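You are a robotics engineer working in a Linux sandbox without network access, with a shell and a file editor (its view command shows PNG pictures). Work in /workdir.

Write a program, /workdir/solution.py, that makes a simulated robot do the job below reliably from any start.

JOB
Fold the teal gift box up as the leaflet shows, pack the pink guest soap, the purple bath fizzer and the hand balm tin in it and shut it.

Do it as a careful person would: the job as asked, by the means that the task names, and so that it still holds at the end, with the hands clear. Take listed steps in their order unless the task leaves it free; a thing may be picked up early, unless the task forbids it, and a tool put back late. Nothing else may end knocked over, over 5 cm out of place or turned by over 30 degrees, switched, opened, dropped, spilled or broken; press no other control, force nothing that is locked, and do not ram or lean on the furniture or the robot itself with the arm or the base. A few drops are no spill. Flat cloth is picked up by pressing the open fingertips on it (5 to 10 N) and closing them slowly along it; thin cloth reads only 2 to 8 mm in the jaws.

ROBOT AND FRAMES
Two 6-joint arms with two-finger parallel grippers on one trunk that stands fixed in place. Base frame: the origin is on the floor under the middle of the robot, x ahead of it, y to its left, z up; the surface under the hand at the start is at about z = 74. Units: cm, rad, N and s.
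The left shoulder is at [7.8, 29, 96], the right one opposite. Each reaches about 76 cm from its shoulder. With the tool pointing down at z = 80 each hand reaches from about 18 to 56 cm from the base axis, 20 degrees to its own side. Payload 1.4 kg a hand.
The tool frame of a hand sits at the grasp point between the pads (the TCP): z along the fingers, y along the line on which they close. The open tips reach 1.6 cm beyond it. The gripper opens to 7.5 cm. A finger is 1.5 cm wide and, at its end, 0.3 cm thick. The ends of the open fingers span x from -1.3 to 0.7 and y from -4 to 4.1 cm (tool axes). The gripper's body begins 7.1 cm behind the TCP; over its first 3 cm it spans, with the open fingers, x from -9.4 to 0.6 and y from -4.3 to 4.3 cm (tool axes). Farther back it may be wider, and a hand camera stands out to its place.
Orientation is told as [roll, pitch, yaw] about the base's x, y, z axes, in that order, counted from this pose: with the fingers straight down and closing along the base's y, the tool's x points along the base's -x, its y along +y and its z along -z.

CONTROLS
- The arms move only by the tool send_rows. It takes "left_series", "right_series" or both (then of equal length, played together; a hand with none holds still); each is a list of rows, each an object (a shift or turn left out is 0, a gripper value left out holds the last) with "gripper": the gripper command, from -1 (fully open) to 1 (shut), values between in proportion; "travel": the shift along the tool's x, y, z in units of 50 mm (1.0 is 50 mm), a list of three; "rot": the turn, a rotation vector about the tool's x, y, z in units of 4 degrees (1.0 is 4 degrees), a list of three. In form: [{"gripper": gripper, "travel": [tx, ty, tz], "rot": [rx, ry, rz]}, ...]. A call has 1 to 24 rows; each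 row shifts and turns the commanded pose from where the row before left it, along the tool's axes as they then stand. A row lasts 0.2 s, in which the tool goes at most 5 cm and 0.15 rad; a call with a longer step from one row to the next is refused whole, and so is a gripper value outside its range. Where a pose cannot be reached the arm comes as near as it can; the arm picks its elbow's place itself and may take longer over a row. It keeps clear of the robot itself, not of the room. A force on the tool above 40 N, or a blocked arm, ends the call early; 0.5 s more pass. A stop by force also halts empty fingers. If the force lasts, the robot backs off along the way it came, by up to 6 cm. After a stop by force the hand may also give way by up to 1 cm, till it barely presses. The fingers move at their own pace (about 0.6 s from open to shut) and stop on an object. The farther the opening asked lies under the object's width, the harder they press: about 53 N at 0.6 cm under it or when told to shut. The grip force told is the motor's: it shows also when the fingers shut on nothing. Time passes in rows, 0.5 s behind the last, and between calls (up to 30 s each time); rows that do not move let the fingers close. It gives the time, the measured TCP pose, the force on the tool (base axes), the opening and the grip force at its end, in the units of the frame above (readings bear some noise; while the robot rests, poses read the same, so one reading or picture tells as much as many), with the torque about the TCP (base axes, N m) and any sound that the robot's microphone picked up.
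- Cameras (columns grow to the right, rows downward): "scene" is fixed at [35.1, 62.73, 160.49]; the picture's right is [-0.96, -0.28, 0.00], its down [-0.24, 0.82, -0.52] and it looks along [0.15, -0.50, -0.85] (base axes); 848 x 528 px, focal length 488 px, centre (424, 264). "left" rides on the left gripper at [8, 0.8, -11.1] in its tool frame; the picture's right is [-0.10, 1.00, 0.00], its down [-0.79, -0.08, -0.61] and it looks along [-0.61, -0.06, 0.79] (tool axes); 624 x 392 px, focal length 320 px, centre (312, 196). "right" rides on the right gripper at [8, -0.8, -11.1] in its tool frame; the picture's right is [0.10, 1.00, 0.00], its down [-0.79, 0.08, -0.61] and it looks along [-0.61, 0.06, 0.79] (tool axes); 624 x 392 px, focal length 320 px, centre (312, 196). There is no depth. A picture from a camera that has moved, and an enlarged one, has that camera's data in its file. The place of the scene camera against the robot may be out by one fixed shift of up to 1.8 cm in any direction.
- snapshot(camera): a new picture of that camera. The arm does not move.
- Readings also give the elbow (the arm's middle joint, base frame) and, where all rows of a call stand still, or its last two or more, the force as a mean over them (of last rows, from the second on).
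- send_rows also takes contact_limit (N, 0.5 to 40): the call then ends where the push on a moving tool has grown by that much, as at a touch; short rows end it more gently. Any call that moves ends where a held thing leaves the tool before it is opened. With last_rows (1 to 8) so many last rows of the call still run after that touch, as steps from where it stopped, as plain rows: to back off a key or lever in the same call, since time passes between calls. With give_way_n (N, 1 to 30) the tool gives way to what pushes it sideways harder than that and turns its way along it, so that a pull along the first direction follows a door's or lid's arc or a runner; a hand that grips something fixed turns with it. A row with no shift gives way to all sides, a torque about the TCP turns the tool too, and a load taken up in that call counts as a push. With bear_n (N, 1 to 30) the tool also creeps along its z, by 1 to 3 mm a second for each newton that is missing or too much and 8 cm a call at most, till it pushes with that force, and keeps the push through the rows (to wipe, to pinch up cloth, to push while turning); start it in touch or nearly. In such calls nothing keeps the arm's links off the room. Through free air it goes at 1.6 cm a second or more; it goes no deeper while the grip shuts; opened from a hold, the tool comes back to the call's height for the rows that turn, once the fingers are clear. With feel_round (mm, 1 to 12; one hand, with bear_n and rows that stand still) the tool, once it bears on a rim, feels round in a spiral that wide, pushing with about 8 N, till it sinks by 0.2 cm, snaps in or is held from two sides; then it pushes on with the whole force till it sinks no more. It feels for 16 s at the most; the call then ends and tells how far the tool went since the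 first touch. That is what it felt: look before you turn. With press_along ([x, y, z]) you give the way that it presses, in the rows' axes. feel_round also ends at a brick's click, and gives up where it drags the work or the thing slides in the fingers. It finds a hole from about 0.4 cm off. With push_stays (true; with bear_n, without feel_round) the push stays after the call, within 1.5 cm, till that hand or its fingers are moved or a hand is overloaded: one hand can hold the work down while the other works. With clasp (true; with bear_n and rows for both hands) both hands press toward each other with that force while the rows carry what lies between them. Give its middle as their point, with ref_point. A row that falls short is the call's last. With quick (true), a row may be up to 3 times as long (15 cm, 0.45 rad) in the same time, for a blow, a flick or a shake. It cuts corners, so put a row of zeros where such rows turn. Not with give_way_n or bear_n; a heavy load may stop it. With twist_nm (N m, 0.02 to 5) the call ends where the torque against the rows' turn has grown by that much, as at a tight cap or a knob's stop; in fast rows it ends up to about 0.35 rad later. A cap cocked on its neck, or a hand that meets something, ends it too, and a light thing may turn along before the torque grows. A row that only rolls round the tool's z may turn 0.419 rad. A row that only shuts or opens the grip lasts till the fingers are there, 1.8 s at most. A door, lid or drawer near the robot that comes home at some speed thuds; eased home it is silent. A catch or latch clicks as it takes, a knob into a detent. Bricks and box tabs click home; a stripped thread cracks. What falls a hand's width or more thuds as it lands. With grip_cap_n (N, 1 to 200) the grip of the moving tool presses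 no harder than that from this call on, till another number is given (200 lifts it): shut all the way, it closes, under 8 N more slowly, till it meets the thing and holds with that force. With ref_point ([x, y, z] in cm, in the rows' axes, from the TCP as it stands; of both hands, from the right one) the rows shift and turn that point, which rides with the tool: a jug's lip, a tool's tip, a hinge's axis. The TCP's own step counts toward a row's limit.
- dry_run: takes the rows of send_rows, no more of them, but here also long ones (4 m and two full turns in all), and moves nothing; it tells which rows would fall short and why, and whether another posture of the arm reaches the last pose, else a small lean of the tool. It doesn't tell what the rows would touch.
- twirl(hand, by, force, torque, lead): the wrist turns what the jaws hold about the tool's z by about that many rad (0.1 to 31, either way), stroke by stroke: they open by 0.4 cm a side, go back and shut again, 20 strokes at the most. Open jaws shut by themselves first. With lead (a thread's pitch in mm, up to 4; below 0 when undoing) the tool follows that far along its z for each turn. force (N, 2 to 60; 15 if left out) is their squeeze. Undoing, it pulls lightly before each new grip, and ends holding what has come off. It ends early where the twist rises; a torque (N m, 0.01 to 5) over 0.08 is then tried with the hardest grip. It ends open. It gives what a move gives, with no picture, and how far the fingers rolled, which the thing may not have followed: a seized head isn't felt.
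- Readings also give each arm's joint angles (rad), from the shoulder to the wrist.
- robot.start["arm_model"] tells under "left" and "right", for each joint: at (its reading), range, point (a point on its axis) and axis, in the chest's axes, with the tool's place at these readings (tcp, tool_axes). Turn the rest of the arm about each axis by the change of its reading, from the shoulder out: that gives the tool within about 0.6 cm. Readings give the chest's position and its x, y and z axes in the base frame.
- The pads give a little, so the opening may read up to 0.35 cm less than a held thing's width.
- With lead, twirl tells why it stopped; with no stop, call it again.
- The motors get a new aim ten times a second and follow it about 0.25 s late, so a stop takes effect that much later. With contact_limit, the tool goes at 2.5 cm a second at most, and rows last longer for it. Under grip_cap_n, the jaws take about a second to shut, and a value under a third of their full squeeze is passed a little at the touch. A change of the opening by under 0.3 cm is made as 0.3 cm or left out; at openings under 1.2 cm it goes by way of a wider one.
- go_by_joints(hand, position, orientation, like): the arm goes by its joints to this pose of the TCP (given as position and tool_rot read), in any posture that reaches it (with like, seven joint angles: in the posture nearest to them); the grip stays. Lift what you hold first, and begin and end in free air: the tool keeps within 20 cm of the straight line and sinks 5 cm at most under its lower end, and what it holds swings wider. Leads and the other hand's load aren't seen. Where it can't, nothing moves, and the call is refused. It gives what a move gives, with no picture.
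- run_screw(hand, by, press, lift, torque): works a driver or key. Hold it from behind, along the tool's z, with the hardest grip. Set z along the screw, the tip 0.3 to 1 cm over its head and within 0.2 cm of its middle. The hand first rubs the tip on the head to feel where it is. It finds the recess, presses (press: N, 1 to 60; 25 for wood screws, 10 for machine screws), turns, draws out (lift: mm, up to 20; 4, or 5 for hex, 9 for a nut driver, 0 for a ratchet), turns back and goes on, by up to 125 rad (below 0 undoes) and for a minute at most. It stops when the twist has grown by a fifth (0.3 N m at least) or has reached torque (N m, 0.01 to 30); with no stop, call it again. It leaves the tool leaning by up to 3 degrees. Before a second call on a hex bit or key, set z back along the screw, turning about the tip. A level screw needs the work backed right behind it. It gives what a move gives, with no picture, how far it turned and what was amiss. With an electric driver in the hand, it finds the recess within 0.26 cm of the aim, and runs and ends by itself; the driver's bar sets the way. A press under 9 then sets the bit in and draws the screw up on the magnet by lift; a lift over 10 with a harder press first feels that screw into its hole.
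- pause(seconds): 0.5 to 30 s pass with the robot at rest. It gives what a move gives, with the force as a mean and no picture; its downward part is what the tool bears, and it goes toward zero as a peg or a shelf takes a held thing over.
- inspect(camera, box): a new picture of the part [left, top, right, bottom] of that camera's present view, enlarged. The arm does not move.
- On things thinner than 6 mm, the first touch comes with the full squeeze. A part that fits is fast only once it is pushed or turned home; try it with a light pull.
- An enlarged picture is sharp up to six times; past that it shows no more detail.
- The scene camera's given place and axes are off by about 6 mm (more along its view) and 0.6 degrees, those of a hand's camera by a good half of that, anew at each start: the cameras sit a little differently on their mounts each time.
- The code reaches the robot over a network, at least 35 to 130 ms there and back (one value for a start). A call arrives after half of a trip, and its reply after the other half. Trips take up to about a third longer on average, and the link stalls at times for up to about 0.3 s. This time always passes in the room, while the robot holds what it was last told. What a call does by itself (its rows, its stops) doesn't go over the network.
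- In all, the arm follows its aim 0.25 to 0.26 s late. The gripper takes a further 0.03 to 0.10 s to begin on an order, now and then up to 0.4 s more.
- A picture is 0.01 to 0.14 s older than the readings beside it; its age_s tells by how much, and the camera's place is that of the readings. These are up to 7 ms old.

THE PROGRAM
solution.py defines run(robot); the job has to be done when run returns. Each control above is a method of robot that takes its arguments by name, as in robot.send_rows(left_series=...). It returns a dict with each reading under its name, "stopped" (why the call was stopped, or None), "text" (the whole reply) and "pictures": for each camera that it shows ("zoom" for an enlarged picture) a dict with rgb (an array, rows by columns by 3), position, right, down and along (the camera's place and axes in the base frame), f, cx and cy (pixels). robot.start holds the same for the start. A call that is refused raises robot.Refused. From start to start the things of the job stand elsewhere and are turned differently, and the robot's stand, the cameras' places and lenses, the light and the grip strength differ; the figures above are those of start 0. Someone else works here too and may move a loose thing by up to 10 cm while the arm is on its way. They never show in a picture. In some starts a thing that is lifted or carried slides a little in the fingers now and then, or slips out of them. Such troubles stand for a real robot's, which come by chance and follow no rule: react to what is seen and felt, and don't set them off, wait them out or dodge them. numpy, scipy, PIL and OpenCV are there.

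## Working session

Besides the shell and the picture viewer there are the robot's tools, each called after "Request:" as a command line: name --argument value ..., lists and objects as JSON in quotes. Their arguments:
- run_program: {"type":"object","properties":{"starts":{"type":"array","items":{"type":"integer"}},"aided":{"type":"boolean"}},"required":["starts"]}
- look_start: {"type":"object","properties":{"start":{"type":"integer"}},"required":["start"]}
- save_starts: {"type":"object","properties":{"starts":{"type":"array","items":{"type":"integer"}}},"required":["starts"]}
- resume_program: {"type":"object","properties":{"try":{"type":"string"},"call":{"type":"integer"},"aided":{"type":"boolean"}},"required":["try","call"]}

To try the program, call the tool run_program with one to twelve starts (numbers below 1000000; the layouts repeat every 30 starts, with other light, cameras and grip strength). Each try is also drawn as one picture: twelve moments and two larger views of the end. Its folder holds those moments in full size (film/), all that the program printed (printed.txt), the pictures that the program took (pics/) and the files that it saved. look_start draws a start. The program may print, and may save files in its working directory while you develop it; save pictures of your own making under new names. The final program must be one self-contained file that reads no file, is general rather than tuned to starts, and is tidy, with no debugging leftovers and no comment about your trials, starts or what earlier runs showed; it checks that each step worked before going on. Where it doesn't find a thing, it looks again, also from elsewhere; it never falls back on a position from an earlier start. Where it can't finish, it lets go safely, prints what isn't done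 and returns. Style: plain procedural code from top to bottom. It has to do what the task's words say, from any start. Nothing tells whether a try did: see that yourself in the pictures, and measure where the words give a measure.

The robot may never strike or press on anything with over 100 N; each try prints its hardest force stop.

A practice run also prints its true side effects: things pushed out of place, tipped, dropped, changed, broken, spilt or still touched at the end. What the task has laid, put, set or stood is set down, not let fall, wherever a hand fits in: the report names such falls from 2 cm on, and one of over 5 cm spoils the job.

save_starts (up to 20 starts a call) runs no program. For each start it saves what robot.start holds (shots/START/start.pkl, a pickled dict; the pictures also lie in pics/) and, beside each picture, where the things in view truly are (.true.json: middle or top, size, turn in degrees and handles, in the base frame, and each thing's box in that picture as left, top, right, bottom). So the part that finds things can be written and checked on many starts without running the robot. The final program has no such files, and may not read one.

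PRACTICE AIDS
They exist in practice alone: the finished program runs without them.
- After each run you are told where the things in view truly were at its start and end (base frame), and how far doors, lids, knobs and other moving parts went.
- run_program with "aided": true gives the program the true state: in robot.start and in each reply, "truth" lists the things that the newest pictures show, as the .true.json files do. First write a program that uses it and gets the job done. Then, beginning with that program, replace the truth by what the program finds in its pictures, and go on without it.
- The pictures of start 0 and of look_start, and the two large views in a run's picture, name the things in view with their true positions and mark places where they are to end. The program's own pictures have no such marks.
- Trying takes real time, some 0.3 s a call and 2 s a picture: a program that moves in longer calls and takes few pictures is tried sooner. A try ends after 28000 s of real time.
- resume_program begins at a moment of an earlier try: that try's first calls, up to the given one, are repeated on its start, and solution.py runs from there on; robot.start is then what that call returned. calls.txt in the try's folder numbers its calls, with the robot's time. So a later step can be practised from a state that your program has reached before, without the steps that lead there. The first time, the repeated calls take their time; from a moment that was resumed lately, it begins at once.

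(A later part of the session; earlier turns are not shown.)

```bash
cd /workdir && sed -n 420,890p solution.py
```

```text
def find_apexes(pictures, mount):
    """Pixel places of the two open fingertips: the tops of what stays dark in all of a hand's pictures."""
    green = np.median([cv2.GaussianBlur(p["rgb"][..., 1].astype(np.float32), (0, 0), 0.6) for p in pictures], axis=0)
    places = []
    for u, v in np.round(pixels(pictures[0], apply(inv(mount), APEXES))).astype(int):
        patch = cv2.resize(green[v - 30:v + 40, u - 35:u + 35], None, fx=4, fy=4, interpolation=cv2.INTER_LINEAR)
        dark = patch < (np.percentile(patch[-40:], 8) + np.median(patch[:60])) / 2
        count, labels, stats, _ = cv2.connectedComponentsWithStats(dark.astype(np.uint8))
        if count < 2:
            return None
        rows, columns = np.nonzero(labels == 1 + stats[1:, cv2.CC_STAT_AREA].argmax())
        top = rows < rows.min() + 8
        places.append((u - 35 + (columns[top].mean() - 1.5) / 4, v - 30 + (rows.min() - 2) / 4))
    return np.array(places)


# ---------------------------------------------------------------- moving

STIFFNESS = np.array([80.0, 80, 80, 10, 10, 10])          # of the joints' control, N m per rad
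FLEX = np.radians([0.15, 0.05, 0.02, 0.6, 0.55, 0.4])      # beyond the motors, rad per N m
FRICTION = np.array([0.4, 0.7, 0.7, 0.06, 0.06, 0.06])    # N m
NO_PUSH = np.zeros(3)


def connect(robot):
    """All that the program knows of the robot, the table, the box and the things to pack."""
    start = robot.start
    return {"robot": robot, "reply": start, "clicks": 0,
            "arm": {h: make_arm(start, h) for h in HANDS},
            "command": {h: read_pose(start, h) for h in HANDS},
            "width": {h: start[h + "_grip_width"] for h in HANDS},
            "aim": {}, "unsure": set(), "tip": {h: TIP for h in HANDS},
            "dq": {h: np.zeros(6) for h in HANDS}, "mount": {h: np.zeros(6) for h in HANDS},
            "cast": {}, "wood": {}, "folds": dict.fromkeys(CREASES, 0.0) | {"hanging": False}, "things": {}}


def motor_torque(rig, hand):
    q = read_joints(rig["reply"], hand)
    return STIFFNESS * (solve_joints(rig["arm"][hand], rig["command"][hand], q)[0] - q)


def joints(rig, hand):
    """The true joint angles."""
    return read_joints(rig["reply"], hand) + rig["dq"][hand] - FLEX * motor_torque(rig, hand)


def actual(rig, hand):
    arm, reply = rig["arm"][hand], rig["reply"]
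    return forward(arm, joints(rig, hand))[0] @ inv(forward(arm, read_joints(reply, hand))[0]) @ read_pose(reply, hand)


def levers(arm, q, tip):
    """Joint torques (N m) per newton at the fingertips."""
    T, points, axes = forward(arm, q)
    return np.cross(axes, apply(T, tip) - points) / 100


def felt(rig, hand):
    """The force that the fingertips exert, from how far the joints lag behind their command."""
    lever = levers(rig["arm"][hand], read_joints(rig["reply"], hand), rig["tip"][hand])
    return np.linalg.lstsq(lever / FRICTION[:, None], motor_torque(rig, hand) / FRICTION, rcond=None)[0]


def aimed(rig, hand):
    return rig["aim"].get(hand) or (actual(rig, hand), NO_PUSH, rig["width"][hand])


def limits(rig, hand):
    """The range of the true joint angles that moves are planned in: short of the ends, the elbow never straight."""
    span = rig["arm"][hand]["range"] + rig["dq"][hand][:, None] + (0.05, -0.05)
    span[2, 0] = 0.55
    return span


def command_for(rig, hand, q, push):
    """The pose to command so that the arm stands at the true joint angles q and exerts the force `push`."""
    arm = rig["arm"][hand]
    return forward(arm, q - rig["dq"][hand] + levers(arm, q, rig["tip"][hand]) @ push * (1 / STIFFNESS + FLEX))[0]


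def rows_between(A, B, step=4.9, twist=0.145):
    d = inv(A) @ B
    return max(1, int(np.ceil(max(np.linalg.norm(d[:3, 3]) / step, np.linalg.norm(turn_vec(d[:3, :3])) / twist) - 1e-6)))


def send(rig, commands, **options):
    """Plays equally long lists of (commanded pose, opening) for one or both hands."""
    rows, poses = {h: [] for h in commands}, {h: [rig["command"][h]] for h in commands}
    for goals in zip(*commands.values()):
        count = max(rows_between(poses[h][-1], goal) for h, (goal, _) in zip(commands, goals))
        for hand, (goal, width) in zip(commands, goals):
            first, rig["width"][hand] = poses[hand][-1], width
            for t in (np.arange(count) + 1) / count:
                poses[hand].append(blend(first, goal, t))
                step = inv(poses[hand][-2]) @ poses[hand][-1]
                rows[hand].append({"travel": (step[:3, 3] / 5).tolist(), "gripper": float(np.clip(1 - width / 3.75, -1, 1)),
                                   "rot": (np.degrees(turn_vec(step[:3, :3])) / 4).tolist()})
    for first in range(0, len(rows[hand]), 24):
        reply = rig["reply"] = rig["robot"].send_rows(**{h + "_series": r[first:first + 24] for h, r in rows.items()}, **options)
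        short = re.search(r"\(row (\d+):[^)]*short by ([\d.]+) cm", reply["text"])
        for hand in commands:
            rig["command"][hand] = poses[hand][:first + 25][-1]
            if short:
                A, B = poses[hand][first + int(short[1]) - 1:][:2]
                rig["command"][hand] = blend(B, A, min(1, float(short[2]) / max(0.1, np.linalg.norm(B[:3, 3] - A[:3, 3]))))
        if reply["stopped"]:
            rig["command"] = {h: read_pose(reply, h) for h in HANDS}
        rig["clicks"] += sum(line.count("click") for line in re.findall(r"heard: (.*)", reply["text"]))
        if short or reply["stopped"]:
            rig["unsure"] = set(HANDS)
            rig["aim"].clear()
            raise RuntimeError(reply["stopped"] or "an arm fell short of its way")


def glide(rig, paths, step=2.5, **options):
    """Moves through waypoints (tool pose, force to exert, opening or None), `step` cm a row."""
    commands = {h: [] for h in paths}
    last = {h: aimed(rig, h) for h in paths}
    q = {h: joints(rig, h) for h in paths}
    for k in range(max(len(p) for p in paths.values())):
        goals = {h: p[min(k, len(p) - 1)] for h, p in paths.items()}
        goals = {h: (T, push, last[h][2] if width is None else width) for h, (T, push, width) in goals.items()}
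        count = max(max(rows_between(last[h][0], goals[h][0], step, min(0.13, 0.08 * step + 0.03)),
                        int(np.ceil(np.linalg.norm(goals[h][1] - last[h][1]) / (4 * step)))) for h in paths)
        for h in paths:
            (A, push_a, width_a), (B, push_b, width_b) = last[h], goals[h]
            for t in (np.arange(count) + 1) / count:
                q[h] = solve_joints(rig["arm"][h], blend(A, B, t), q[h], limits(rig, h))[0]
                commands[h].append((command_for(rig, h, q[h], push_a + t * (push_b - push_a)), width_a + t * (width_b - width_a)))
        last = goals
    rig["aim"].update(last)
    send(rig, commands, **options)


def best_joints(rig, hand, T, q=None):
    """Joint angles for a pose, with the wrist rolled whichever way reaches it, and their miss."""
    q = joints(rig, hand) if q is None else q
    best = None
    for roll in (q[5], -1.4, 0, 1.4):
        found = solve_joints(rig["arm"][hand], T, np.r_[q[:5], roll], limits(rig, hand))
        if best is None or found[1] < best[1] - 0.05:
            best = found
        if found[1] < 0.05:
            break
    return best


def reaches(rig, hand, T):
    q, miss = best_joints(rig, hand, T)
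    return miss < 0.1 and q[2] > 0.7


def plain(T, width=None):
    return T, NO_PUSH, width


def transit(rig, goals):
    """Goes up till clear of the box, over to each goal by the joints, and down to it."""
    height = max(8, 3.5 + np.concatenate(panel_corners(panel_poses(rig["folds"])))[:, 2].max())
    paths = {}
    for hand, (T, _, width) in goals.items():
        arm, now = rig["arm"][hand], actual(rig, hand)
        first, last = (raised(P, max(0, TABLE + height + TIP[2] - P[2, 3])) for P in (now, T))
        qa = solve_joints(arm, first, joints(rig, hand), limits(rig, hand))[0]
        qb = best_joints(rig, hand, last, qa)[0]
        paths[hand] = [plain(now), plain(forward(arm, qa)[0])]
        paths[hand] += [plain(forward(arm, qa + t * (qb - qa))[0], width) for t in (0.25, 0.5, 0.75, 1)] + [plain(T)] * 2
    glide(rig, paths, 3.5)


def make_room(rig, hand, y):
    """Parks the other hand, unless it is well clear of this one's work at y."""
    s = -SIDE[hand]
    if s * actual(rig, other(hand))[1, 3] < min(s * y + 24, 33):
        transit(rig, {other(hand): plain(tool_at((28, 35 * s, 94), aim(180 - 20 * s)))})


def grip(rig, hand, width, **options):
    """Moves the fingers alone, and gives the opening that they come to."""
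    rig["aim"][hand] = (*aimed(rig, hand)[:2], width)
    send(rig, {hand: [(rig["command"][hand], width)]}, **options)
    return rig["reply"][hand + "_grip_width"]


def let_go(rig, hand, width=3.0):
    grip(rig, hand, width)
    glide(rig, {hand: [plain(backed(aimed(rig, hand)[0], 4))]}, 2)


def retreat(rig, hand, distance):
    now = actual(rig, hand)
    glide(rig, {hand: [plain(backed(now, 0.5)), plain(backed(now, distance))]})


def stay(rig):
    """Tells the arms to stand where they are, so that their commanded poses are known again after a stop."""
    for hand in sorted(rig["unsure"], reverse=True):
        reply = rig["reply"]
        try:
            rig["reply"] = rig["robot"].go_by_joints(hand=hand, position=list(reply[hand + "_position"]),
                                                     orientation=list(reply[hand + "_tool_rot"]), like=list(reply[hand + "_joint angles"]))
        except rig["robot"].Refused:
            continue
        rig["command"][hand] = read_pose(reply, hand)
        rig["aim"].pop(hand, None)
        rig["unsure"].discard(hand)


def stand_clear(rig):
    """After a mishap: both hands let go and draw back."""
    for hand in ("right", "left") * 2:
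        try:
            stay(rig)
            if actual(rig, hand)[2, 3] < TABLE + 8 or rig["reply"][hand + "_gripper_force"] > 3 or hand in rig["unsure"]:
                opening = rig["reply"][hand + "_grip_width"]
                grip(rig, hand, min(7.5, opening + 3.5) if opening > 0.1 else 1.2)
                retreat(rig, hand, 8)
        except RuntimeError as error:
            print(f"The {hand} hand was held up in drawing back: {error}")
    stay(rig)


# ---------------------------------------------------------------- calibration

SPREAD = np.r_[np.radians([0.8, 0.8, 1.0, 2.0, 2.0, 4.0]), [0.4] * 3, np.radians([0.4] * 3)]    # joints, camera mount
ARM_NOISE = np.r_[[0.1] * 3, np.radians([0.3] * 3)]
HOME = {"left": (26, 22), "right": (26, -8)}              # where the hands look at the box from


def within_reach(rig, hand, T):
    """A waypoint with open fingers: the pose, drawn in until the arm reaches it with ease."""
    T = T.copy()
    for _ in range(16):
        if reaches(rig, hand, T):
            break
        T[:3, 3] += 2 * unit((24, 24 * SIDE[hand], 86) - T[:3, 3])
    return plain(T, 7.5)


def lookout(rig, hand, x, y):
    return within_reach(rig, hand, tool_at((x, y, 96), aim(180, 5 if x < 30 else -5, 180)))


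def take(rig, hand):
    """A new picture, with the camera's true pose as far as it is known."""
    picture = dict(rig["robot"].snapshot(camera=hand)["pictures"][hand], cast=rig["cast"].get(hand, 0), hand=hand)
    picture["pose"] = actual(rig, hand) @ inv(read_pose(rig["reply"], hand)) @ camera_pose(picture) @ nudge(rig["mount"][hand])
    return picture


def least_squares(residuals, x, rounds=3):
    for _ in range(rounds):
        now = residuals(x)
        J = np.array([(residuals(x + 1e-4 * e) - now) / 1e-4 for e in np.eye(len(x))]).T
        x = x - np.linalg.lstsq(J, now, rcond=None)[0]
    return x


def view_error(rig, sight, offsets, box):
    """How far a measured view of the box is from the one that follows from the arm's joints, in units of its noise."""
    tool = forward(rig["arm"][sight["hand"]], sight["joints"] + offsets[:6])[0]
    d = sight["view"] @ inv(box) @ tool @ sight["mount"] @ nudge(offsets[6:])
    return sight["weight"] @ np.r_[d[:3, 3], turn_vec(d[:3, :3])]


def calibrate(rig, sights, box, apexes):
    """Finds the offsets of both arms' joints and cameras together with the blank's pose; gives that and the misfits."""
    def unpack(x):
        return box @ nudge(np.r_[x[:2], 0, 0, 0, x[2]]), {"left": x[3:15], "right": x[15:]}

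    def residuals(x):
        B, offsets = unpack(x)
        parts = [x[:3] / (2.0, 2.0, 0.05), x[3:] / np.tile(SPREAD, 2)]
        parts += [view_error(rig, sight, offsets[sight["hand"]], B) for sight in sights]
        for hand, (picture, mount, places) in apexes.items():
            parts.append((pixels(picture, apply(inv(mount @ nudge(offsets[hand][6:])), APEXES)) - places).ravel() / 1.5)
        return np.concatenate(parts)

    x = np.concatenate([np.zeros(3)] + [np.r_[rig["dq"][h], rig["mount"][h]] for h in HANDS])
    B, offsets = unpack(least_squares(residuals, x, 2))
    for hand in HANDS:
        rig["dq"][hand], rig["mount"][hand] = offsets[hand][:6], offsets[hand][6:]
    return B, [np.linalg.norm(view_error(rig, sight, offsets[sight["hand"]], B)) for sight in sights]


def sight_flat(rig, hand, box, rough):
    """Takes a picture of the flat blank and measures the camera's pose against it; None if that fails."""
    picture = take(rig, hand)
    if hand not in rig["cast"]:
        picture["cast"] = rig["cast"][hand] = colour_cast(picture, picture["pose"])
    view = inv(picture["pose"]) @ box
    guesses = np.random.default_rng(0).normal(size=(12 if rough else 3, 6)) * (1, 1, 1, 0.04, 0.04, 0.06)
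    fits = [fit_flat(picture, nudge(x * (k > 0)) @ view, (40, 24, 12, 6, 3, 3)) for k, x in enumerate(guesses)]
    fits = [fit for fit in fits if rows_between(inv(view), inv(fit[0]), 7, 0.25) == 1]
    view, information, agreeing = max(fits, key=lambda fit: fit[2], default=(None, None, 0))
    if agreeing < 60:
        return None
    arm, reply = rig["arm"][hand], rig["reply"]
    noise = 9 * np.linalg.inv(information) + np.diag(ARM_NOISE ** 2)
    return {"hand": hand, "picture": picture, "view": view, "joints": joints(rig, hand) - rig["dq"][hand],
            "mount": inv(forward(arm, read_joints(reply, hand))[0]) @ camera_pose(picture),
            "weight": np.linalg.cholesky(np.linalg.inv(noise)).T}


def spot_blank(rig, attempt):
    """The blank's rough pose, from the scene camera and else from the hands."""
    picture = dict(rig["robot"].snapshot(camera="scene")["pictures"]["scene"])
    picture["cast"] = colour_cast(picture, camera_pose(picture))
    finds = [find_blank(picture, camera_pose(picture))]
    if attempt or finds[0][1] < 0.5:
        for hand, y in (("left", 36), ("left", 20), ("right", 0), ("right", -20)):
            make_room(rig, hand, y)
            transit(rig, {hand: lookout(rig, hand, 30, y)})
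            picture = take(rig, hand)
            finds.append(find_blank(picture, picture["pose"]))
    box, share = max(finds[attempt % 2:], key=lambda find: find[1])
    if share < 0.35:
        raise RuntimeError("no flat blank in view")
    return box


def survey(rig, box):
    """Looks at the flat blank with both hands from several sides and calibrates on it. Gives the pictures."""
    sights, apexes = [], {}
    for hand in HANDS:
        s, pictures = SIDE[hand], []
        make_room(rig, hand, -40 * s)
        views = [lookout(rig, hand, *HOME[hand])]
        for face, lean, toward, height in ((0, 0, 0, 15), (60, 15, 0, 12), (0, 25, 180, 14),
                                           (-75, 0, 0, 12), (-85, 20, 90, 9), (-30, 20, -90, 10)):
            at = box[:3, 3] - 5 * heading(s * face) + UP * height
            at[:2] = np.clip(at[:2], (32, -15), (44, 28 + 10 * s))
            views.insert(-1, within_reach(rig, hand, tool_at(at, aim(180 + s * face, lean, s * toward))))
        for view in views:
            transit(rig, {hand: view})
            sight = sight_flat(rig, hand, box, rough=len(pictures) < 3)
            if sight:
                sights.append(sight)
                pictures.append(sight["picture"])
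                box, misfits = calibrate(rig, sights, box, apexes)
        if len(pictures) < 4:
            raise RuntimeError(f"the {hand} camera didn't make out the blank")
        rig["wood"][hand] = wood_colour(pictures, box)
        mount = inv(read_pose(rig["robot"].start, hand)) @ camera_pose(rig["robot"].start["pictures"][hand])
        places = find_apexes(pictures, mount)
        if places is not None:
            apexes[hand] = (pictures[0], mount, places)
    for _ in range(3):
        rig["box"], misfits = calibrate(rig, sights, box, apexes)
        if max(misfits) < 6:
            return [dict(sight["picture"], pose=rig["box"] @ inv(sight["view"])) for sight in sights]
        sights.pop(np.argmax(misfits))
    raise RuntimeError("the views of the blank disagree")


# ---------------------------------------------------------------- seeing the box

def climb(score, x, steps, halvings):
    """Changes one number at a time as long as the score rises, in ever smaller steps."""
    x, best = np.array(x, float), score(np.array(x, float))
    for level in range(halvings):
        for _ in range(8):
            before = best
            for move in np.diag(steps)[np.nonzero(steps)] / 2 ** level:
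                for tried in (x + move, x - move):
                    value = score(tried)
                    if value > best:
                        x, best = tried, value
                        break
            if best == before:
                break
    return x, best


def silhouette(picture, polygons):
    """Mask of what polygons in the base frame cover in a picture."""
    mask = np.zeros(picture["rgb"].shape[:2], np.uint8)
    places = np.round(pixels(picture, apply(inv(picture["pose"]), np.concatenate(polygons))) * 16).astype(np.int32)
    for polygon in np.split(places, np.cumsum([len(p) for p in polygons])[:-1]):
        cv2.fillConvexPoly(mask, cv2.convexHull(polygon), 1, shift=4)
    return mask


def card_evidence(rig, picture):
    """For each pixel a vote for or against card, and how much it looks like a cut edge amid card."""
    masks = colour_masks(picture, rig["wood"][picture["hand"]])
    ridge = cv2.morphologyEx(np.clip(tealness(picture), 0, 0.55), cv2.MORPH_BLACKHAT, np.ones((7, 7), np.uint8))
    return dict(picture, votes=masks["card"].astype(np.int8) - masks["brown"], ridge=cv2.GaussianBlur(ridge, (0, 0), 1.5))


def box_score(pictures, box, folds):
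    poses = {name: box @ T for name, T in panel_poses(folds).items()}
    polygons = panel_corners(poses)
    cut = ~RIM["crease"]
    each = np.array(list(poses.values()))[RIM["panel"][cut]]
    rim = np.einsum("nij,nj->ni", each[:, :3, :3], RIM["at"][cut]) + each[:, :3, 3]
    rim = rim[(each[:, 2, :3] * RIM["out"][cut]).sum(1) > 0.3]
    score = 0.0
    for picture in pictures:
        score += cv2.sumElems(picture["votes"] * silhouette(picture, polygons).view(np.int8))[0]
        if len(rim):
            score += 50 * sample(picture["ridge"], pixels(picture, apply(inv(picture["pose"]), rim))).sum()
    return score


def fit_box(pictures, box, folds, names, cost):
    """Fits the box's place and the named creases' angles, at a cost for each degree of change.
    Gives the score, the place and all angles."""
    def state(x):
        return box @ pose(None, (*x[:2], 0)) @ about(MIDDLE, UP * np.radians(x[2])), {**folds, **dict(zip(names, x[3:]))}

    def score(x):
        return box_score(pictures, *state(x)) - cost * np.abs(x - first)[3:].sum() - 100 * np.maximum(lowest - x[3:], 0).sum()

    first = np.r_[0, 0, 0, [folds[name] for name in names]]
    lowest = np.array([-60 if "ear" in name else 0 for name in names])
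    x, _ = climb(score, first, np.r_[2, 2, 6, np.zeros(len(names))], 4)
    for k, low in enumerate(lowest, 3):
        x = max([x] + [np.r_[x[:k], angle, x[k + 1:]] for angle in range(low, 130, 6)], key=score)
    x, best = climb(score, x, np.r_[0.4, 0.4, 1.2, np.full(len(names), 8)], 4)
    return best, *state(x)


def agreement(pictures, box, folds):
    """The share of the card, as seen or as modelled, on which the two agree."""
    polygons = [apply(box, corners) for corners in panel_corners(panel_poses(folds))]
    votes = np.array([picture["votes"] for picture in pictures])
    model = np.array([silhouette(picture, polygons) for picture in pictures]) > 0
    return (model & (votes > 0)).sum() / ((votes > 0).sum() + (model & (votes < 0)).sum() + 1)


def look(rig, expected):
    """Finds the box's place and the angles of the creases in `expected`, which may as well be unchanged."""
    guesses = [rig["folds"] | expected] + [rig["folds"]] * bool(expected)
    guesses = [folds | {"hanging": rocked} for folds in guesses for rocked in (False, True) if 8 < folds["back"] < 50 or not rocked]
    names = [name for name in CREASES if name in expected or name == "back" and rig["folds"][name] > 8]
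    for attempt, (ahead, left) in enumerate(((0, 0), (8, 12), (8, -14))):
        transit(rig, {hand: lookout(rig, hand, x + ahead, y + left) for hand, (x, y) in HOME.items()})
        pictures = [card_evidence(rig, take(rig, hand)) for hand in HANDS]
        _, box, folds = max((fit_box(pictures, rig["box"], guess, names, 0.3) for guess in guesses), key=lambda fit: fit[0])
        if agreement(pictures, box, folds) < 0.8:
            turned = [box @ about(MIDDLE, UP * np.radians(angle)) for angle in (0, -40, 40)]
            _, box, folds = max((fit_box(pictures, B, folds, CREASES, 12) for B in turned), key=lambda fit: fit[0])
        if agreement(pictures, box, folds) >= 0.8 - 0.05 * attempt:
            rig["box"], rig["folds"] = box, folds
            return
    raise RuntimeError("the box can't be made out")


def carry_out(rig, what, work, goal, place=None):
    """Does a step and looks at the result, a few times if need be. The goal gives for some
    creases the least, the usual and the greatest angle; `place` first puts the box where it is needed."""
    for _ in range(4):
        if place:
            place()
        try:
            work()
            trouble = None
        except RuntimeError as error:
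            trouble = error
            stand_clear(rig)
        look(rig, {name: usual for name, (_, usual, _) in goal.items()})
        wrong = [f"{name} at {rig['folds'][name]:.0f} degrees" for name, (low, _, high) in goal.items()
                 if not low <= rig["folds"][name] <= high]
        if not trouble and not wrong:
            return
        print(f"Trouble with {what}: {trouble or ', '.join(wrong)}.")
    raise RuntimeError(f"{what} didn't work")
```

```bash
cd /workdir && sed -n 890,1295p solution.py
```

```text
# ---------------------------------------------------------------- the table

HAND_POINTS = np.array([(9.7, y, z) for y in (-2.1, 2.1) for z in (-10.3, -13.8)]           # camera, body and wrist
                       + [(x, y, -7.1) for x in (-9.4, 0.6) for y in (-4.3, 4.3)] + [(-1, 0, -22), (-8, 0, -22)])


def on_grid(image, points):
    rows, columns = (np.clip(np.round((points[..., k] - axis[0]) / GRID).astype(int), 0, len(axis) - 1)
                     for k, axis in enumerate((GRID_X, GRID_Y)))
    return image[rows, columns]


def strongest_line(steps, angles, low, high):
    """Direction of the normal, offset and strength of the line along which the steps add up the most."""
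    lines = []
    for angle in angles:
        sums, bins = np.histogram(GROUND @ heading(angle), np.arange(low, high, GRID), weights=steps)
        sums = np.convolve(sums, (0.25, 0.5, 0.25), "same")
        lines.append((angle, bins[sums.argmax()] + GRID / 2, sums.max()))
    return max(lines, key=lambda line: line[2])


def map_table(rig, pictures):
    """Finds the table's near edge and right end, where bright wood begins, and the room that is free on it."""
    steps, views = np.zeros((2, *GROUND.shape[:2])), 0
    local = apply(inv(rig["box"]), GROUND).reshape(-1, 3)
    free = np.any([inside(local, panel["outline"]) for panel in PANELS.values()], axis=0).reshape(GROUND.shape[:2]).astype(np.uint8)
    for picture in pictures:
        wood = rig["wood"][picture["hand"]]
        masks = colour_masks(picture, wood)
        layers = np.dstack([log_colours(picture)[..., 1] - wood[1], masks["table"], masks["card"]]).astype(np.float32)
        layers, seen = from_above(picture, picture["pose"], layers)
        light, table, card = layers[..., 0], seen & (layers[..., 1] > 0.5), seen & (layers[..., 2] > 0)
        usable = cv2.erode((seen & ~card & (light > -1.6)).astype(np.uint8), np.ones((5, 5), np.uint8)) > 0
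        for k in (0, 1):
            rise = np.roll(light, -1, k) - np.roll(light, 1, k)
            steps[k] += np.clip(rise / 0.15 - 0.6, -0.6, 1) * (usable & np.roll(table & (light > -0.45), -2, k))
        views, free = views + usable, free | cv2.morphologyEx(table.astype(np.uint8), cv2.MORPH_OPEN, np.ones((5, 5), np.uint8))
    steps /= np.sqrt(np.maximum(views, 2))
    angle, edge, strength = strongest_line(steps[0], np.arange(-14, 14, 0.5), 16, rig["box"][0, 3])
    if strength < 20:
        angle, edge = 0, 20
    _, end, strength = strongest_line(steps[1], [angle + 90], -62, -38)
    rig["edge"] = heading(angle), edge
    free = cv2.morphologyEx(free, cv2.MORPH_CLOSE, cv2.getStructuringElement(cv2.MORPH_ELLIPSE, (19, 19)))
    free[on_table(rig, GROUND) < 28] = 1
    free[GROUND @ heading(angle + 90) < (end if strength > 12 else -44)] = 0
    rig["room"] = cv2.distanceTransform(free, cv2.DIST_L2, 5) * GRID


def on_table(rig, points):
    """How far points lie beyond the table's near edge."""
    return points @ rig["edge"][0] - rig["edge"][1]


def edge_at(rig, y):
    return -on_table(rig, np.array([0, y, 0])) / rig["edge"][0][0]


def fits(rig, hand, T):
    """Whether the arm reaches a pose, with the hand clear of the table, of what stands round, and of the robot's stand."""
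    points = apply(T, HAND_POINTS)
    low = points[points[:, 2] < 92]
    return (low[:, 2].min() > TABLE + 3 and low[:, 0].min() > 19.5 and on_grid(rig["room"], low).min() > 0
            and reaches(rig, hand, T))


def plan_stroke(rig, points, leans):
    """The hand and tool axes with which the shut fingertips can go along the points without digging in, or None."""
    for lean in leans:
        for hand in sorted(HANDS, key=lambda h: np.linalg.norm(points[:, :2].mean(0) - SHOULDER[h])):
            away = bearing(points[:, :2].mean(0) - SHOULDER[hand])
            if lean * (unit(points[-1] - points[0]) @ heading(away)) > 12:
                continue
            if np.linalg.norm(points[:, :2] - SHOULDER[hand], axis=1).max() > 54 + 0.35 * lean:
                continue
            for roll in (0, 50, -50, 90, -90):
                rot = aim(away + 180 + roll, lean, away)
                if all(fits(rig, hand, tool_at(p, rot)) for p in points[[0, len(points) // 2, -1]]):
                    return hand, rot
    return None


def stroke(rig, hand, rot, points, press, drag):
    """Sets the shut fingertips down on the first point and draws them along the others."""
    tip = rig["tip"][hand] = low_corner(rot)
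    make_room(rig, hand, SIDE[hand] * (SIDE[hand] * points[:, 1]).min())
    poses = [tool_at(p, rot, tip) for p in points]
    transit(rig, {hand: plain(raised(poses[0], 2), 0)})
    glide(rig, {hand: [plain(raised(poses[0], z)) for z in (1, 0.5, 0)] + [(poses[0], -press * UP, None)]
                + [(T, drag * unit(d) - press * UP, None) for T, d in zip(poses[1:], np.diff(points, axis=0))]}, 1.1)
    glide(rig, {hand: [plain(raised(actual(rig, hand), 1)), plain(raised(actual(rig, hand), 5))]})


# ---------------------------------------------------------------- pushing the flat blank about

def make_pushes():
    """Pushes on the blank's edges: the fingertip's way, and how the blank moves, both in the box frame."""
    edges = [((14.8, v), 0) for v in (-10.3, -5, 0, 5.6, 10.3)] + [((13.6, v), 0) for v in (20.5, 24.8)]
    edges += [((9.1, -17.3), -3), ((8.1, 31), 14), ((1.8, -19.3), -90), ((5.3, -19.6), -90), ((12, -13.85), -90),
              ((1.8, 33.25), 90), ((5.5, 33.25), 90), ((11.5, 27.2), 67)]
    ways, moves = [], []
    for (u, v), out in edges + [((-u, v), 180 - out) for (u, v), out in edges]:
        force, touch = -heading(out), np.array([u, v, 0]) + 0.5 * heading(out)
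        spin = cross(touch - MIDDLE, force) / 15 ** 2 + 1e-6 * UP
        pivot = MIDDLE + cross(spin, force) / (spin @ spin)
        spin /= np.linalg.norm(cross(spin, touch - pivot))
        for length in (2.5, 4.5, 7, 10, 14, 19):
            poses = [about(pivot, spin * s) for s in np.linspace(0, length, 5)]
            ways.append([touch - 2 * force] + [apply(T, touch) for T in poses])
            moves.append(poses[-1])
    return np.array(ways), np.array(moves)


PUSH_WAYS, PUSH_MOVES = make_pushes()


def misplacement(boxes, goal):
    """How far boxes are from a goal, in units of what will do."""
    off = inv(goal) @ boxes
    return np.sqrt((off[..., 0, 3] / 1.8) ** 2 + (off[..., 1, 3] / 4) ** 2
                   + (np.degrees(np.arctan2(off[..., 1, 0], off[..., 0, 0])) / 8) ** 2)


def rank_pushes(rig, goal):
    """The pushes that the blank allows now, by how good the best series of pushes is that begins with them."""
    outline = np.c_[RIM["at"][~RIM["crease"]][::8], np.ones((~RIM["crease"]).sum())[::8]]
    room = np.minimum(rig["room"], np.linalg.norm(GROUND[..., :2], axis=-1) - 10)
    for thing in rig["things"].values():
        room = np.minimum(room, np.linalg.norm(GROUND - thing[:3, 3], axis=-1) - 4.5)

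    def hazard(boxes):
        near = on_grid(room, np.einsum("nij,kj->nki", boxes, outline)).min(1)
        return np.maximum(2.5 - near, 0) + 2 * np.maximum(7 - on_table(rig, boxes[:, :3] @ np.r_[MIDDLE, 1]), 0)

    boxes, costs, firsts = rig["box"][None], np.zeros(1), None
    best = np.full(len(PUSH_MOVES), np.inf)
    for _ in range(7):
        ways = np.einsum("nij,pkj->npki", boxes[:, :3, :3], PUSH_WAYS[:, ::5]) + boxes[:, None, None, :3, 3]
        far = np.min([np.linalg.norm(ways[..., :2] - s, axis=-1) for s in SHOULDER.values()], axis=0)
        able = ((on_table(rig, ways) > 2) & (on_grid(room, ways) > 1.5) & (ways[..., 0] > 25) & (far < (62, 55))).all(-1)
        old, push = np.nonzero(able)
        boxes, firsts = boxes[old] @ PUSH_MOVES[push], push if firsts is None else firsts[old]
        left = np.maximum(misplacement(boxes, goal), 0.6)
        costs = costs[old] + 0.6 + 0.08 * left
        keep = np.argsort(costs + 2 * left)[:3000]
        boxes, firsts, left, costs = boxes[keep], firsts[keep], left[keep], costs[keep] + 4 * hazard(boxes[keep])
        np.minimum.at(best, firsts, costs + 2 * left)
        keep = np.argsort(costs + 2 * left)[:250]
        boxes, firsts, costs = boxes[keep], firsts[keep], costs[keep]
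    return np.argsort(best)[:np.isfinite(best).sum()]


def push_once(rig, goal):
    for push in rank_pushes(rig, goal)[:25]:
        points = apply(rig["box"], PUSH_WAYS[push]) - 0.15 * UP
        plan = plan_stroke(rig, points, (8, 22, 34, 45))
        if plan:
            stroke(rig, *plan, points, 2.5, 2.3)
            rig["box"] = rig["box"] @ PUSH_MOVES[push]
            return
    raise RuntimeError("no edge of the blank can be reached")


def push_blank(rig, goal):
    for count in range(20):
        if misplacement(rig["box"], goal) < 1 + 0.02 * count:
            return
        carry_out(rig, "pushing the blank", lambda: push_once(rig, goal), {})
    raise RuntimeError("the blank didn't come to its place")


# ---------------------------------------------------------------- the things to pack

def ring(radius):
    return [radius * heading(angle)[:2] for angle in range(0, 360, 20)]


def solid(outline, heights):
    return np.array([(*point, z) for point in outline for z in heights])


# shape: the part that has the thing's colour; size: its length and width; slot: its place in the box
THINGS = {"soap": {"shape": solid(both_halves([(3.8, -2.4), (3.8, 2.4)]), (1.2, 2.4)), "size": (7.8, 5.0), "slot": (-0.3, 3.6)},
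          "fizzer": {"shape": solid(ring(2.35), (0.6, 2.2)), "size": (4.8, 4.8), "slot": (-5.6, -2.9)},
          "tin": {"shape": solid(ring(2.15), (2.0,)), "size": (5.2, 5.2), "slot": (5.3, -2.8)}}


def find_thing(rig, picture, name):
    """The thing's pose in a picture, and how many pixels bear it out; None if it doesn't show."""
    masks, shape = colour_masks(picture, rig["wood"][picture["hand"]]), THINGS[name]["shape"]
    own = cv2.morphologyEx(masks[name].astype(np.uint8), cv2.MORPH_CLOSE, np.ones((3, 3), np.uint8))
    if name == "soap":
        own[cv2.dilate(masks["fizzer"].astype(np.uint8), np.ones((11, 11), np.uint8)) > 0] = 0
    votes = np.where(own > 0, 1, -1 * (masks["table"] | masks["card"])).astype(np.int8)
    above, seen = from_above(picture, picture["pose"], own.astype(np.float32), 2.0)
    above = cv2.blur(above * (seen & (GROUND[..., 0] < 76) & (on_table(rig, GROUND) > -2)), (13, 13))
    if above.max() < 0.08:
        return None

    def covering(x):
        return silhouette(picture, [apply(flat_pose(*x), shape)])

    def score(x):
        return cv2.sumElems(votes * covering(x).view(np.int8))[0]

    at = GROUND[np.unravel_index(above.argmax(), above.shape)][:2]
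    yaws = range(0, 180, 30) if name == "soap" else [0]
    x, best = max((climb(score, (*at, yaw), (1.2, 1.2, 16 * (name == "soap")), 5) for yaw in yaws), key=lambda fit: fit[1])
    return (flat_pose(*x), best) if best > max(60, 0.25 * covering(x).sum()) else None


def has_moved(rig, name, T):
    return np.linalg.norm(T[:2, 3] - rig["things"][name][:2, 3]) > 2.5


def find_things(rig, names):
    """Looks for things from one place after another, till each has been seen."""
    missing = set(names)
    last = np.clip(np.mean([T[1, 3] for name, T in rig["things"].items() if name in names] or -20), -38, -8)
    for hand, x, y in (("right", 25, last), ("right", 32, -8), ("right", 36, -32), ("left", 32, 12), ("left", 26, 34)):
        make_room(rig, hand, y)
        transit(rig, {hand: lookout(rig, hand, x, y)})
        picture = take(rig, hand)
        for name in THINGS:
            found = find_thing(rig, picture, name)
            if found:
                missing.discard(name)
                if name not in rig["things"] or has_moved(rig, name, found[0]):
                    rig["things"][name] = found[0]
        if not missing:
            return
    raise RuntimeError(f"not found: {', '.join(sorted(missing))}")


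def gap_to_things(rig, name, points):
    """The least distance of points from the things other than the named one."""
    gaps = [np.inf]
    for other_name, T in rig["things"].items():
        if other_name != name:
            local, half = np.abs(apply(inv(T), points)[:, :2]), np.array(THINGS[other_name]["size"]) / 2
            radius = 0.5 if other_name == "soap" else half[0]
            gaps.append(np.linalg.norm(np.maximum(local - half + radius, 0), axis=1).min() - radius)
    return min(gaps)


def fingers_fit(rig, name, T, width):
    """Whether the fingers, opened so far, are clear of the other things and of the box's walls."""
    points = apply(T, [(x, s * (width / 2 + 0.3), 1.6 - up) for s in (-1, 1) for up in range(5) for x in (0.6, -0.5 - 0.9 * up)])
    poses = panel_poses(rig["folds"])
    walls = np.concatenate([apply(rig["box"] @ P, RIM["at"][RIM["panel"] == k]) for k, P in enumerate(poses.values())])
    gaps = np.linalg.norm(walls[walls[:, 2] > TABLE + 1.5, None, :2] - points[points[:, 2] < TABLE + 5.8, :2], axis=-1)
    return gap_to_things(rig, name, points[points[:, 2] < TABLE + 2.8]) > 0.5 and gaps.min(initial=9) > 0.6


def grasps(rig, name, leans):
    """The right hand's poses that can take a thing, the handiest first: a few for each lean."""
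    thing, poses = rig["things"][name], []
    easy = 180 + bearing(thing[:2, 3] - SHOULDER["right"]) / 2
    faces = yaw_of(thing) + np.array([0, 180]) if name == "soap" else easy + np.arange(-100, 101, 20)
    for lean in leans:
        tools = (tool_at(thing[:3, 3] + (0.6 + abs(lean) / 150) * UP - lean / 80 * heading(face), aim(face, lean, face + 180))
                 for face in sorted(faces, key=lambda f: abs(wrap(f - easy))))
        able = (T for T in tools if fingers_fit(rig, name, T, 7.5) and fits(rig, "right", T) and reaches(rig, "right", raised(T, 7)))
        poses += [T for _, T in zip(range(2), able)]
    return poses


def plan_carry(rig, name, places, leans):
    """The hand's poses for taking a thing and for setting it down on the first of the places that will do, or None."""
    thing, (length, width) = rig["things"][name], THINGS[name]["size"]
    outline = solid(both_halves([(length / 2, v * width / 2) for v in (-1, 0, 1)]) + [(0, width / 2), (0, -width / 2)]
                    if name == "soap" else ring(width / 2), (0,))
    poses = grasps(rig, name, leans)
    for at, face in places:
        for T in poses:
            move = pose(None, at - thing[:3, 3]) @ about(thing[:3, 3], UP * np.radians(face - yaw_of(T)))
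            if (gap_to_things(rig, name, apply(move @ thing, outline)) > 0.5 and fingers_fit(rig, name, move @ T, width + 1)
                    and fits(rig, "right", move @ T) and reaches(rig, "right", raised(move @ T, 7))):
                return T, move @ T
    return None


def draw_nearer(rig, name):
    """Slides a thing that can't be taken where it lies, with the fingertips on its top."""
    at = rig["things"][name][:3, 3]
    best = bearing(np.array([40, -30]) - at[:2])
    for length in (10, 6):
        for direction in best + np.array([0, -25, 25, -50, 50, -80, 80, -120, 120]):
            track = at + np.linspace(0, length, 4)[:, None] * heading(direction)
            if rig["folds"]["front"] > 45 and (np.abs(apply(inv(rig["box"]), track[-1])[:2]) < (17, 15.5)).all():
                continue
            if gap_to_things(rig, name, track[1:]) > THINGS[name]["size"][0] / 2 + 0.5 and on_table(rig, track[-1]) > 5:
                points = track + 0.4 * heading(direction) + THINGS[name]["shape"][:, 2].max() * UP
                plan = plan_stroke(rig, points, (8, 25, -15, 40, -28, 52, 62))
                if plan:
                    stroke(rig, *plan, points, 4, 2.5)
                    return
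    raise RuntimeError(f"the {name} can't be reached")


def approach(rig, name, places, leans):
    """Brings the hand over a thing and looks again from there. Gives the plan for carrying it, or None."""
    hand = "right"
    rig["tip"][hand] = TIP
    plan = plan_carry(rig, name, places, leans)
    for _ in range(3):
        at = rig["things"][name][:3, 3]
        over = tool_at((max(at[0], 30), at[1], TABLE + 9), aim(180 + bearing(at[:2] - SHOULDER[hand]), 10, 0))
        view = plain(raised(plan[0], 5), 7.5) if plan else within_reach(rig, hand, over)
        make_room(rig, hand, max(at[1], plan[1][1, 3]) if plan else at[1])
        transit(rig, {hand: view})
        found = find_thing(rig, take(rig, hand), name)
        if not found:
            break
        moved, rig["things"][name] = has_moved(rig, name, found[0]), found[0]
        plan = plan_carry(rig, name, places, leans)
        if not moved:
            return plan
    raise RuntimeError("it isn't where it was")


def carry(rig, name, A, B, height):
    """Takes a thing with the hand at A and sets it down with the hand at B."""
    hand, width = "right", THINGS[name]["size"][1]
    if rows_between(actual(rig, hand), A, 9, 0.5) > 1:
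        make_room(rig, hand, max(A[1, 3], B[1, 3]))
        transit(rig, {hand: plain(raised(A, 5), 7.5)})
    glide(rig, {hand: [plain(raised(A, 3.5)), plain(A)]}, 1.5)
    if abs(grip(rig, hand, 0, grip_cap_n=15) - width + 0.1) > 0.6:
        raise RuntimeError("it isn't in the fingers")
    glide(rig, {hand: [plain(raised(A, height)), plain(raised(B, height))]}, 2.5)
    glide(rig, {hand: [plain(raised(B, 0.5)), plain(B), (B, -1.5 * UP, None)]}, 1.3)
    if actual(rig, hand)[2, 3] > B[2, 3] + 1.6:
        glide(rig, {hand: [plain(raised(B, height)), plain(raised(A, height)), plain(A)]}, 2)
        raise RuntimeError("something is in its place")
    grip(rig, hand, width + 1)
    glide(rig, {hand: [plain(raised(B, height + 1))]}, 2)
    rig["things"][name] = B @ inv(A) @ rig["things"][name]


def move_thing(rig, name, arrived, places, leans, height):
    """Carries a thing to one of the places, or first draws it nearer, until it is seen to have arrived.
    What has only got there by a mishap is set down anew."""
    mishap = False
    for _ in range(7):
        if arrived(rig["things"][name]) and not mishap:
            return
        try:
            plan, mishap = approach(rig, name, places(), leans), False
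            if plan:
                carry(rig, name, *plan, height)
            elif not arrived(rig["things"][name]):
                draw_nearer(rig, name)
        except RuntimeError as error:
            mishap = True
            print(f"Trouble with the {name}: {error}.")
            stand_clear(rig)
            look(rig, {})
        find_things(rig, [name])
    if not arrived(rig["things"][name]):
        raise RuntimeError(f"the {name} didn't get to its place")


def free_spots(rig, name):
    """Places on the right of the table where a thing is out of the way and easy to take, the best first."""
    spots = GROUND[::4, ::4].reshape(-1, 3)
    spots = spots[(spots[:, 1] < -29) & (spots[:, 0] > 31) & (on_table(rig, spots) > 6) & (on_grid(rig["room"], spots) > 6)
                  & (np.linalg.norm(spots[:, :2] - SHOULDER["right"], axis=1) < 53)]
    spots = [spot for spot in spots if gap_to_things(rig, name, spot[None]) > THINGS[name]["size"][0] / 2 + 2.2]
    return [(spot, 180) for spot in sorted(spots, key=lambda s: abs(s[1] + 37) + 0.1 * abs(s[0] - 36))[:25]]


def clear_table(rig):
    """Sets the things aside, the nearest first, to make room for folding."""
    def aside(T):
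        return T[1, 3] < -28.5 and (T[1, 3] < -32 or not free_spots(rig, name) or free_spots(rig, name)[0][0][1] > -34)

    find_things(rig, THINGS)
    for name in sorted(THINGS, key=lambda n: np.linalg.norm(rig["things"][n][:2, 3] - SHOULDER["right"])):
        move_thing(rig, name, aside, lambda: free_spots(rig, name), (12, 0, 22, -15, 31, 39, -25), 3.5)


def in_box(rig, T):
    return (np.abs(apply(inv(rig["box"]), T[:3, 3])[:2]) < (7.5, 6)).all()


def slots(rig, name):
    """Places in the box, from the thing's own outward."""
    own = np.array(THINGS[name]["slot"])
    reach = (8.2 - THINGS[name]["size"][0] / 2) * np.linspace(-1, 1, 7)
    spots = sorted([own] + [np.array([u, v]) for u in reach for v in (-3, -1, 1, 3.6)], key=lambda s: np.linalg.norm(s - own))
    return [(apply(rig["box"], (*spot, THICK)), yaw_of(rig["box"]) + 180) for spot in spots]


def pack(rig):
    find_things(rig, THINGS)
    for name in 2 * list(THINGS):         # the second round is for what has left the box meanwhile
        move_thing(rig, name, lambda T: in_box(rig, T), lambda: slots(rig, name), (15, 5, 22), 7)
    look(rig, {})


# ---------------------------------------------------------------- handling the card

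def way(rig, hand, point, rot, push=NO_PUSH, width=None, tip=None):
```

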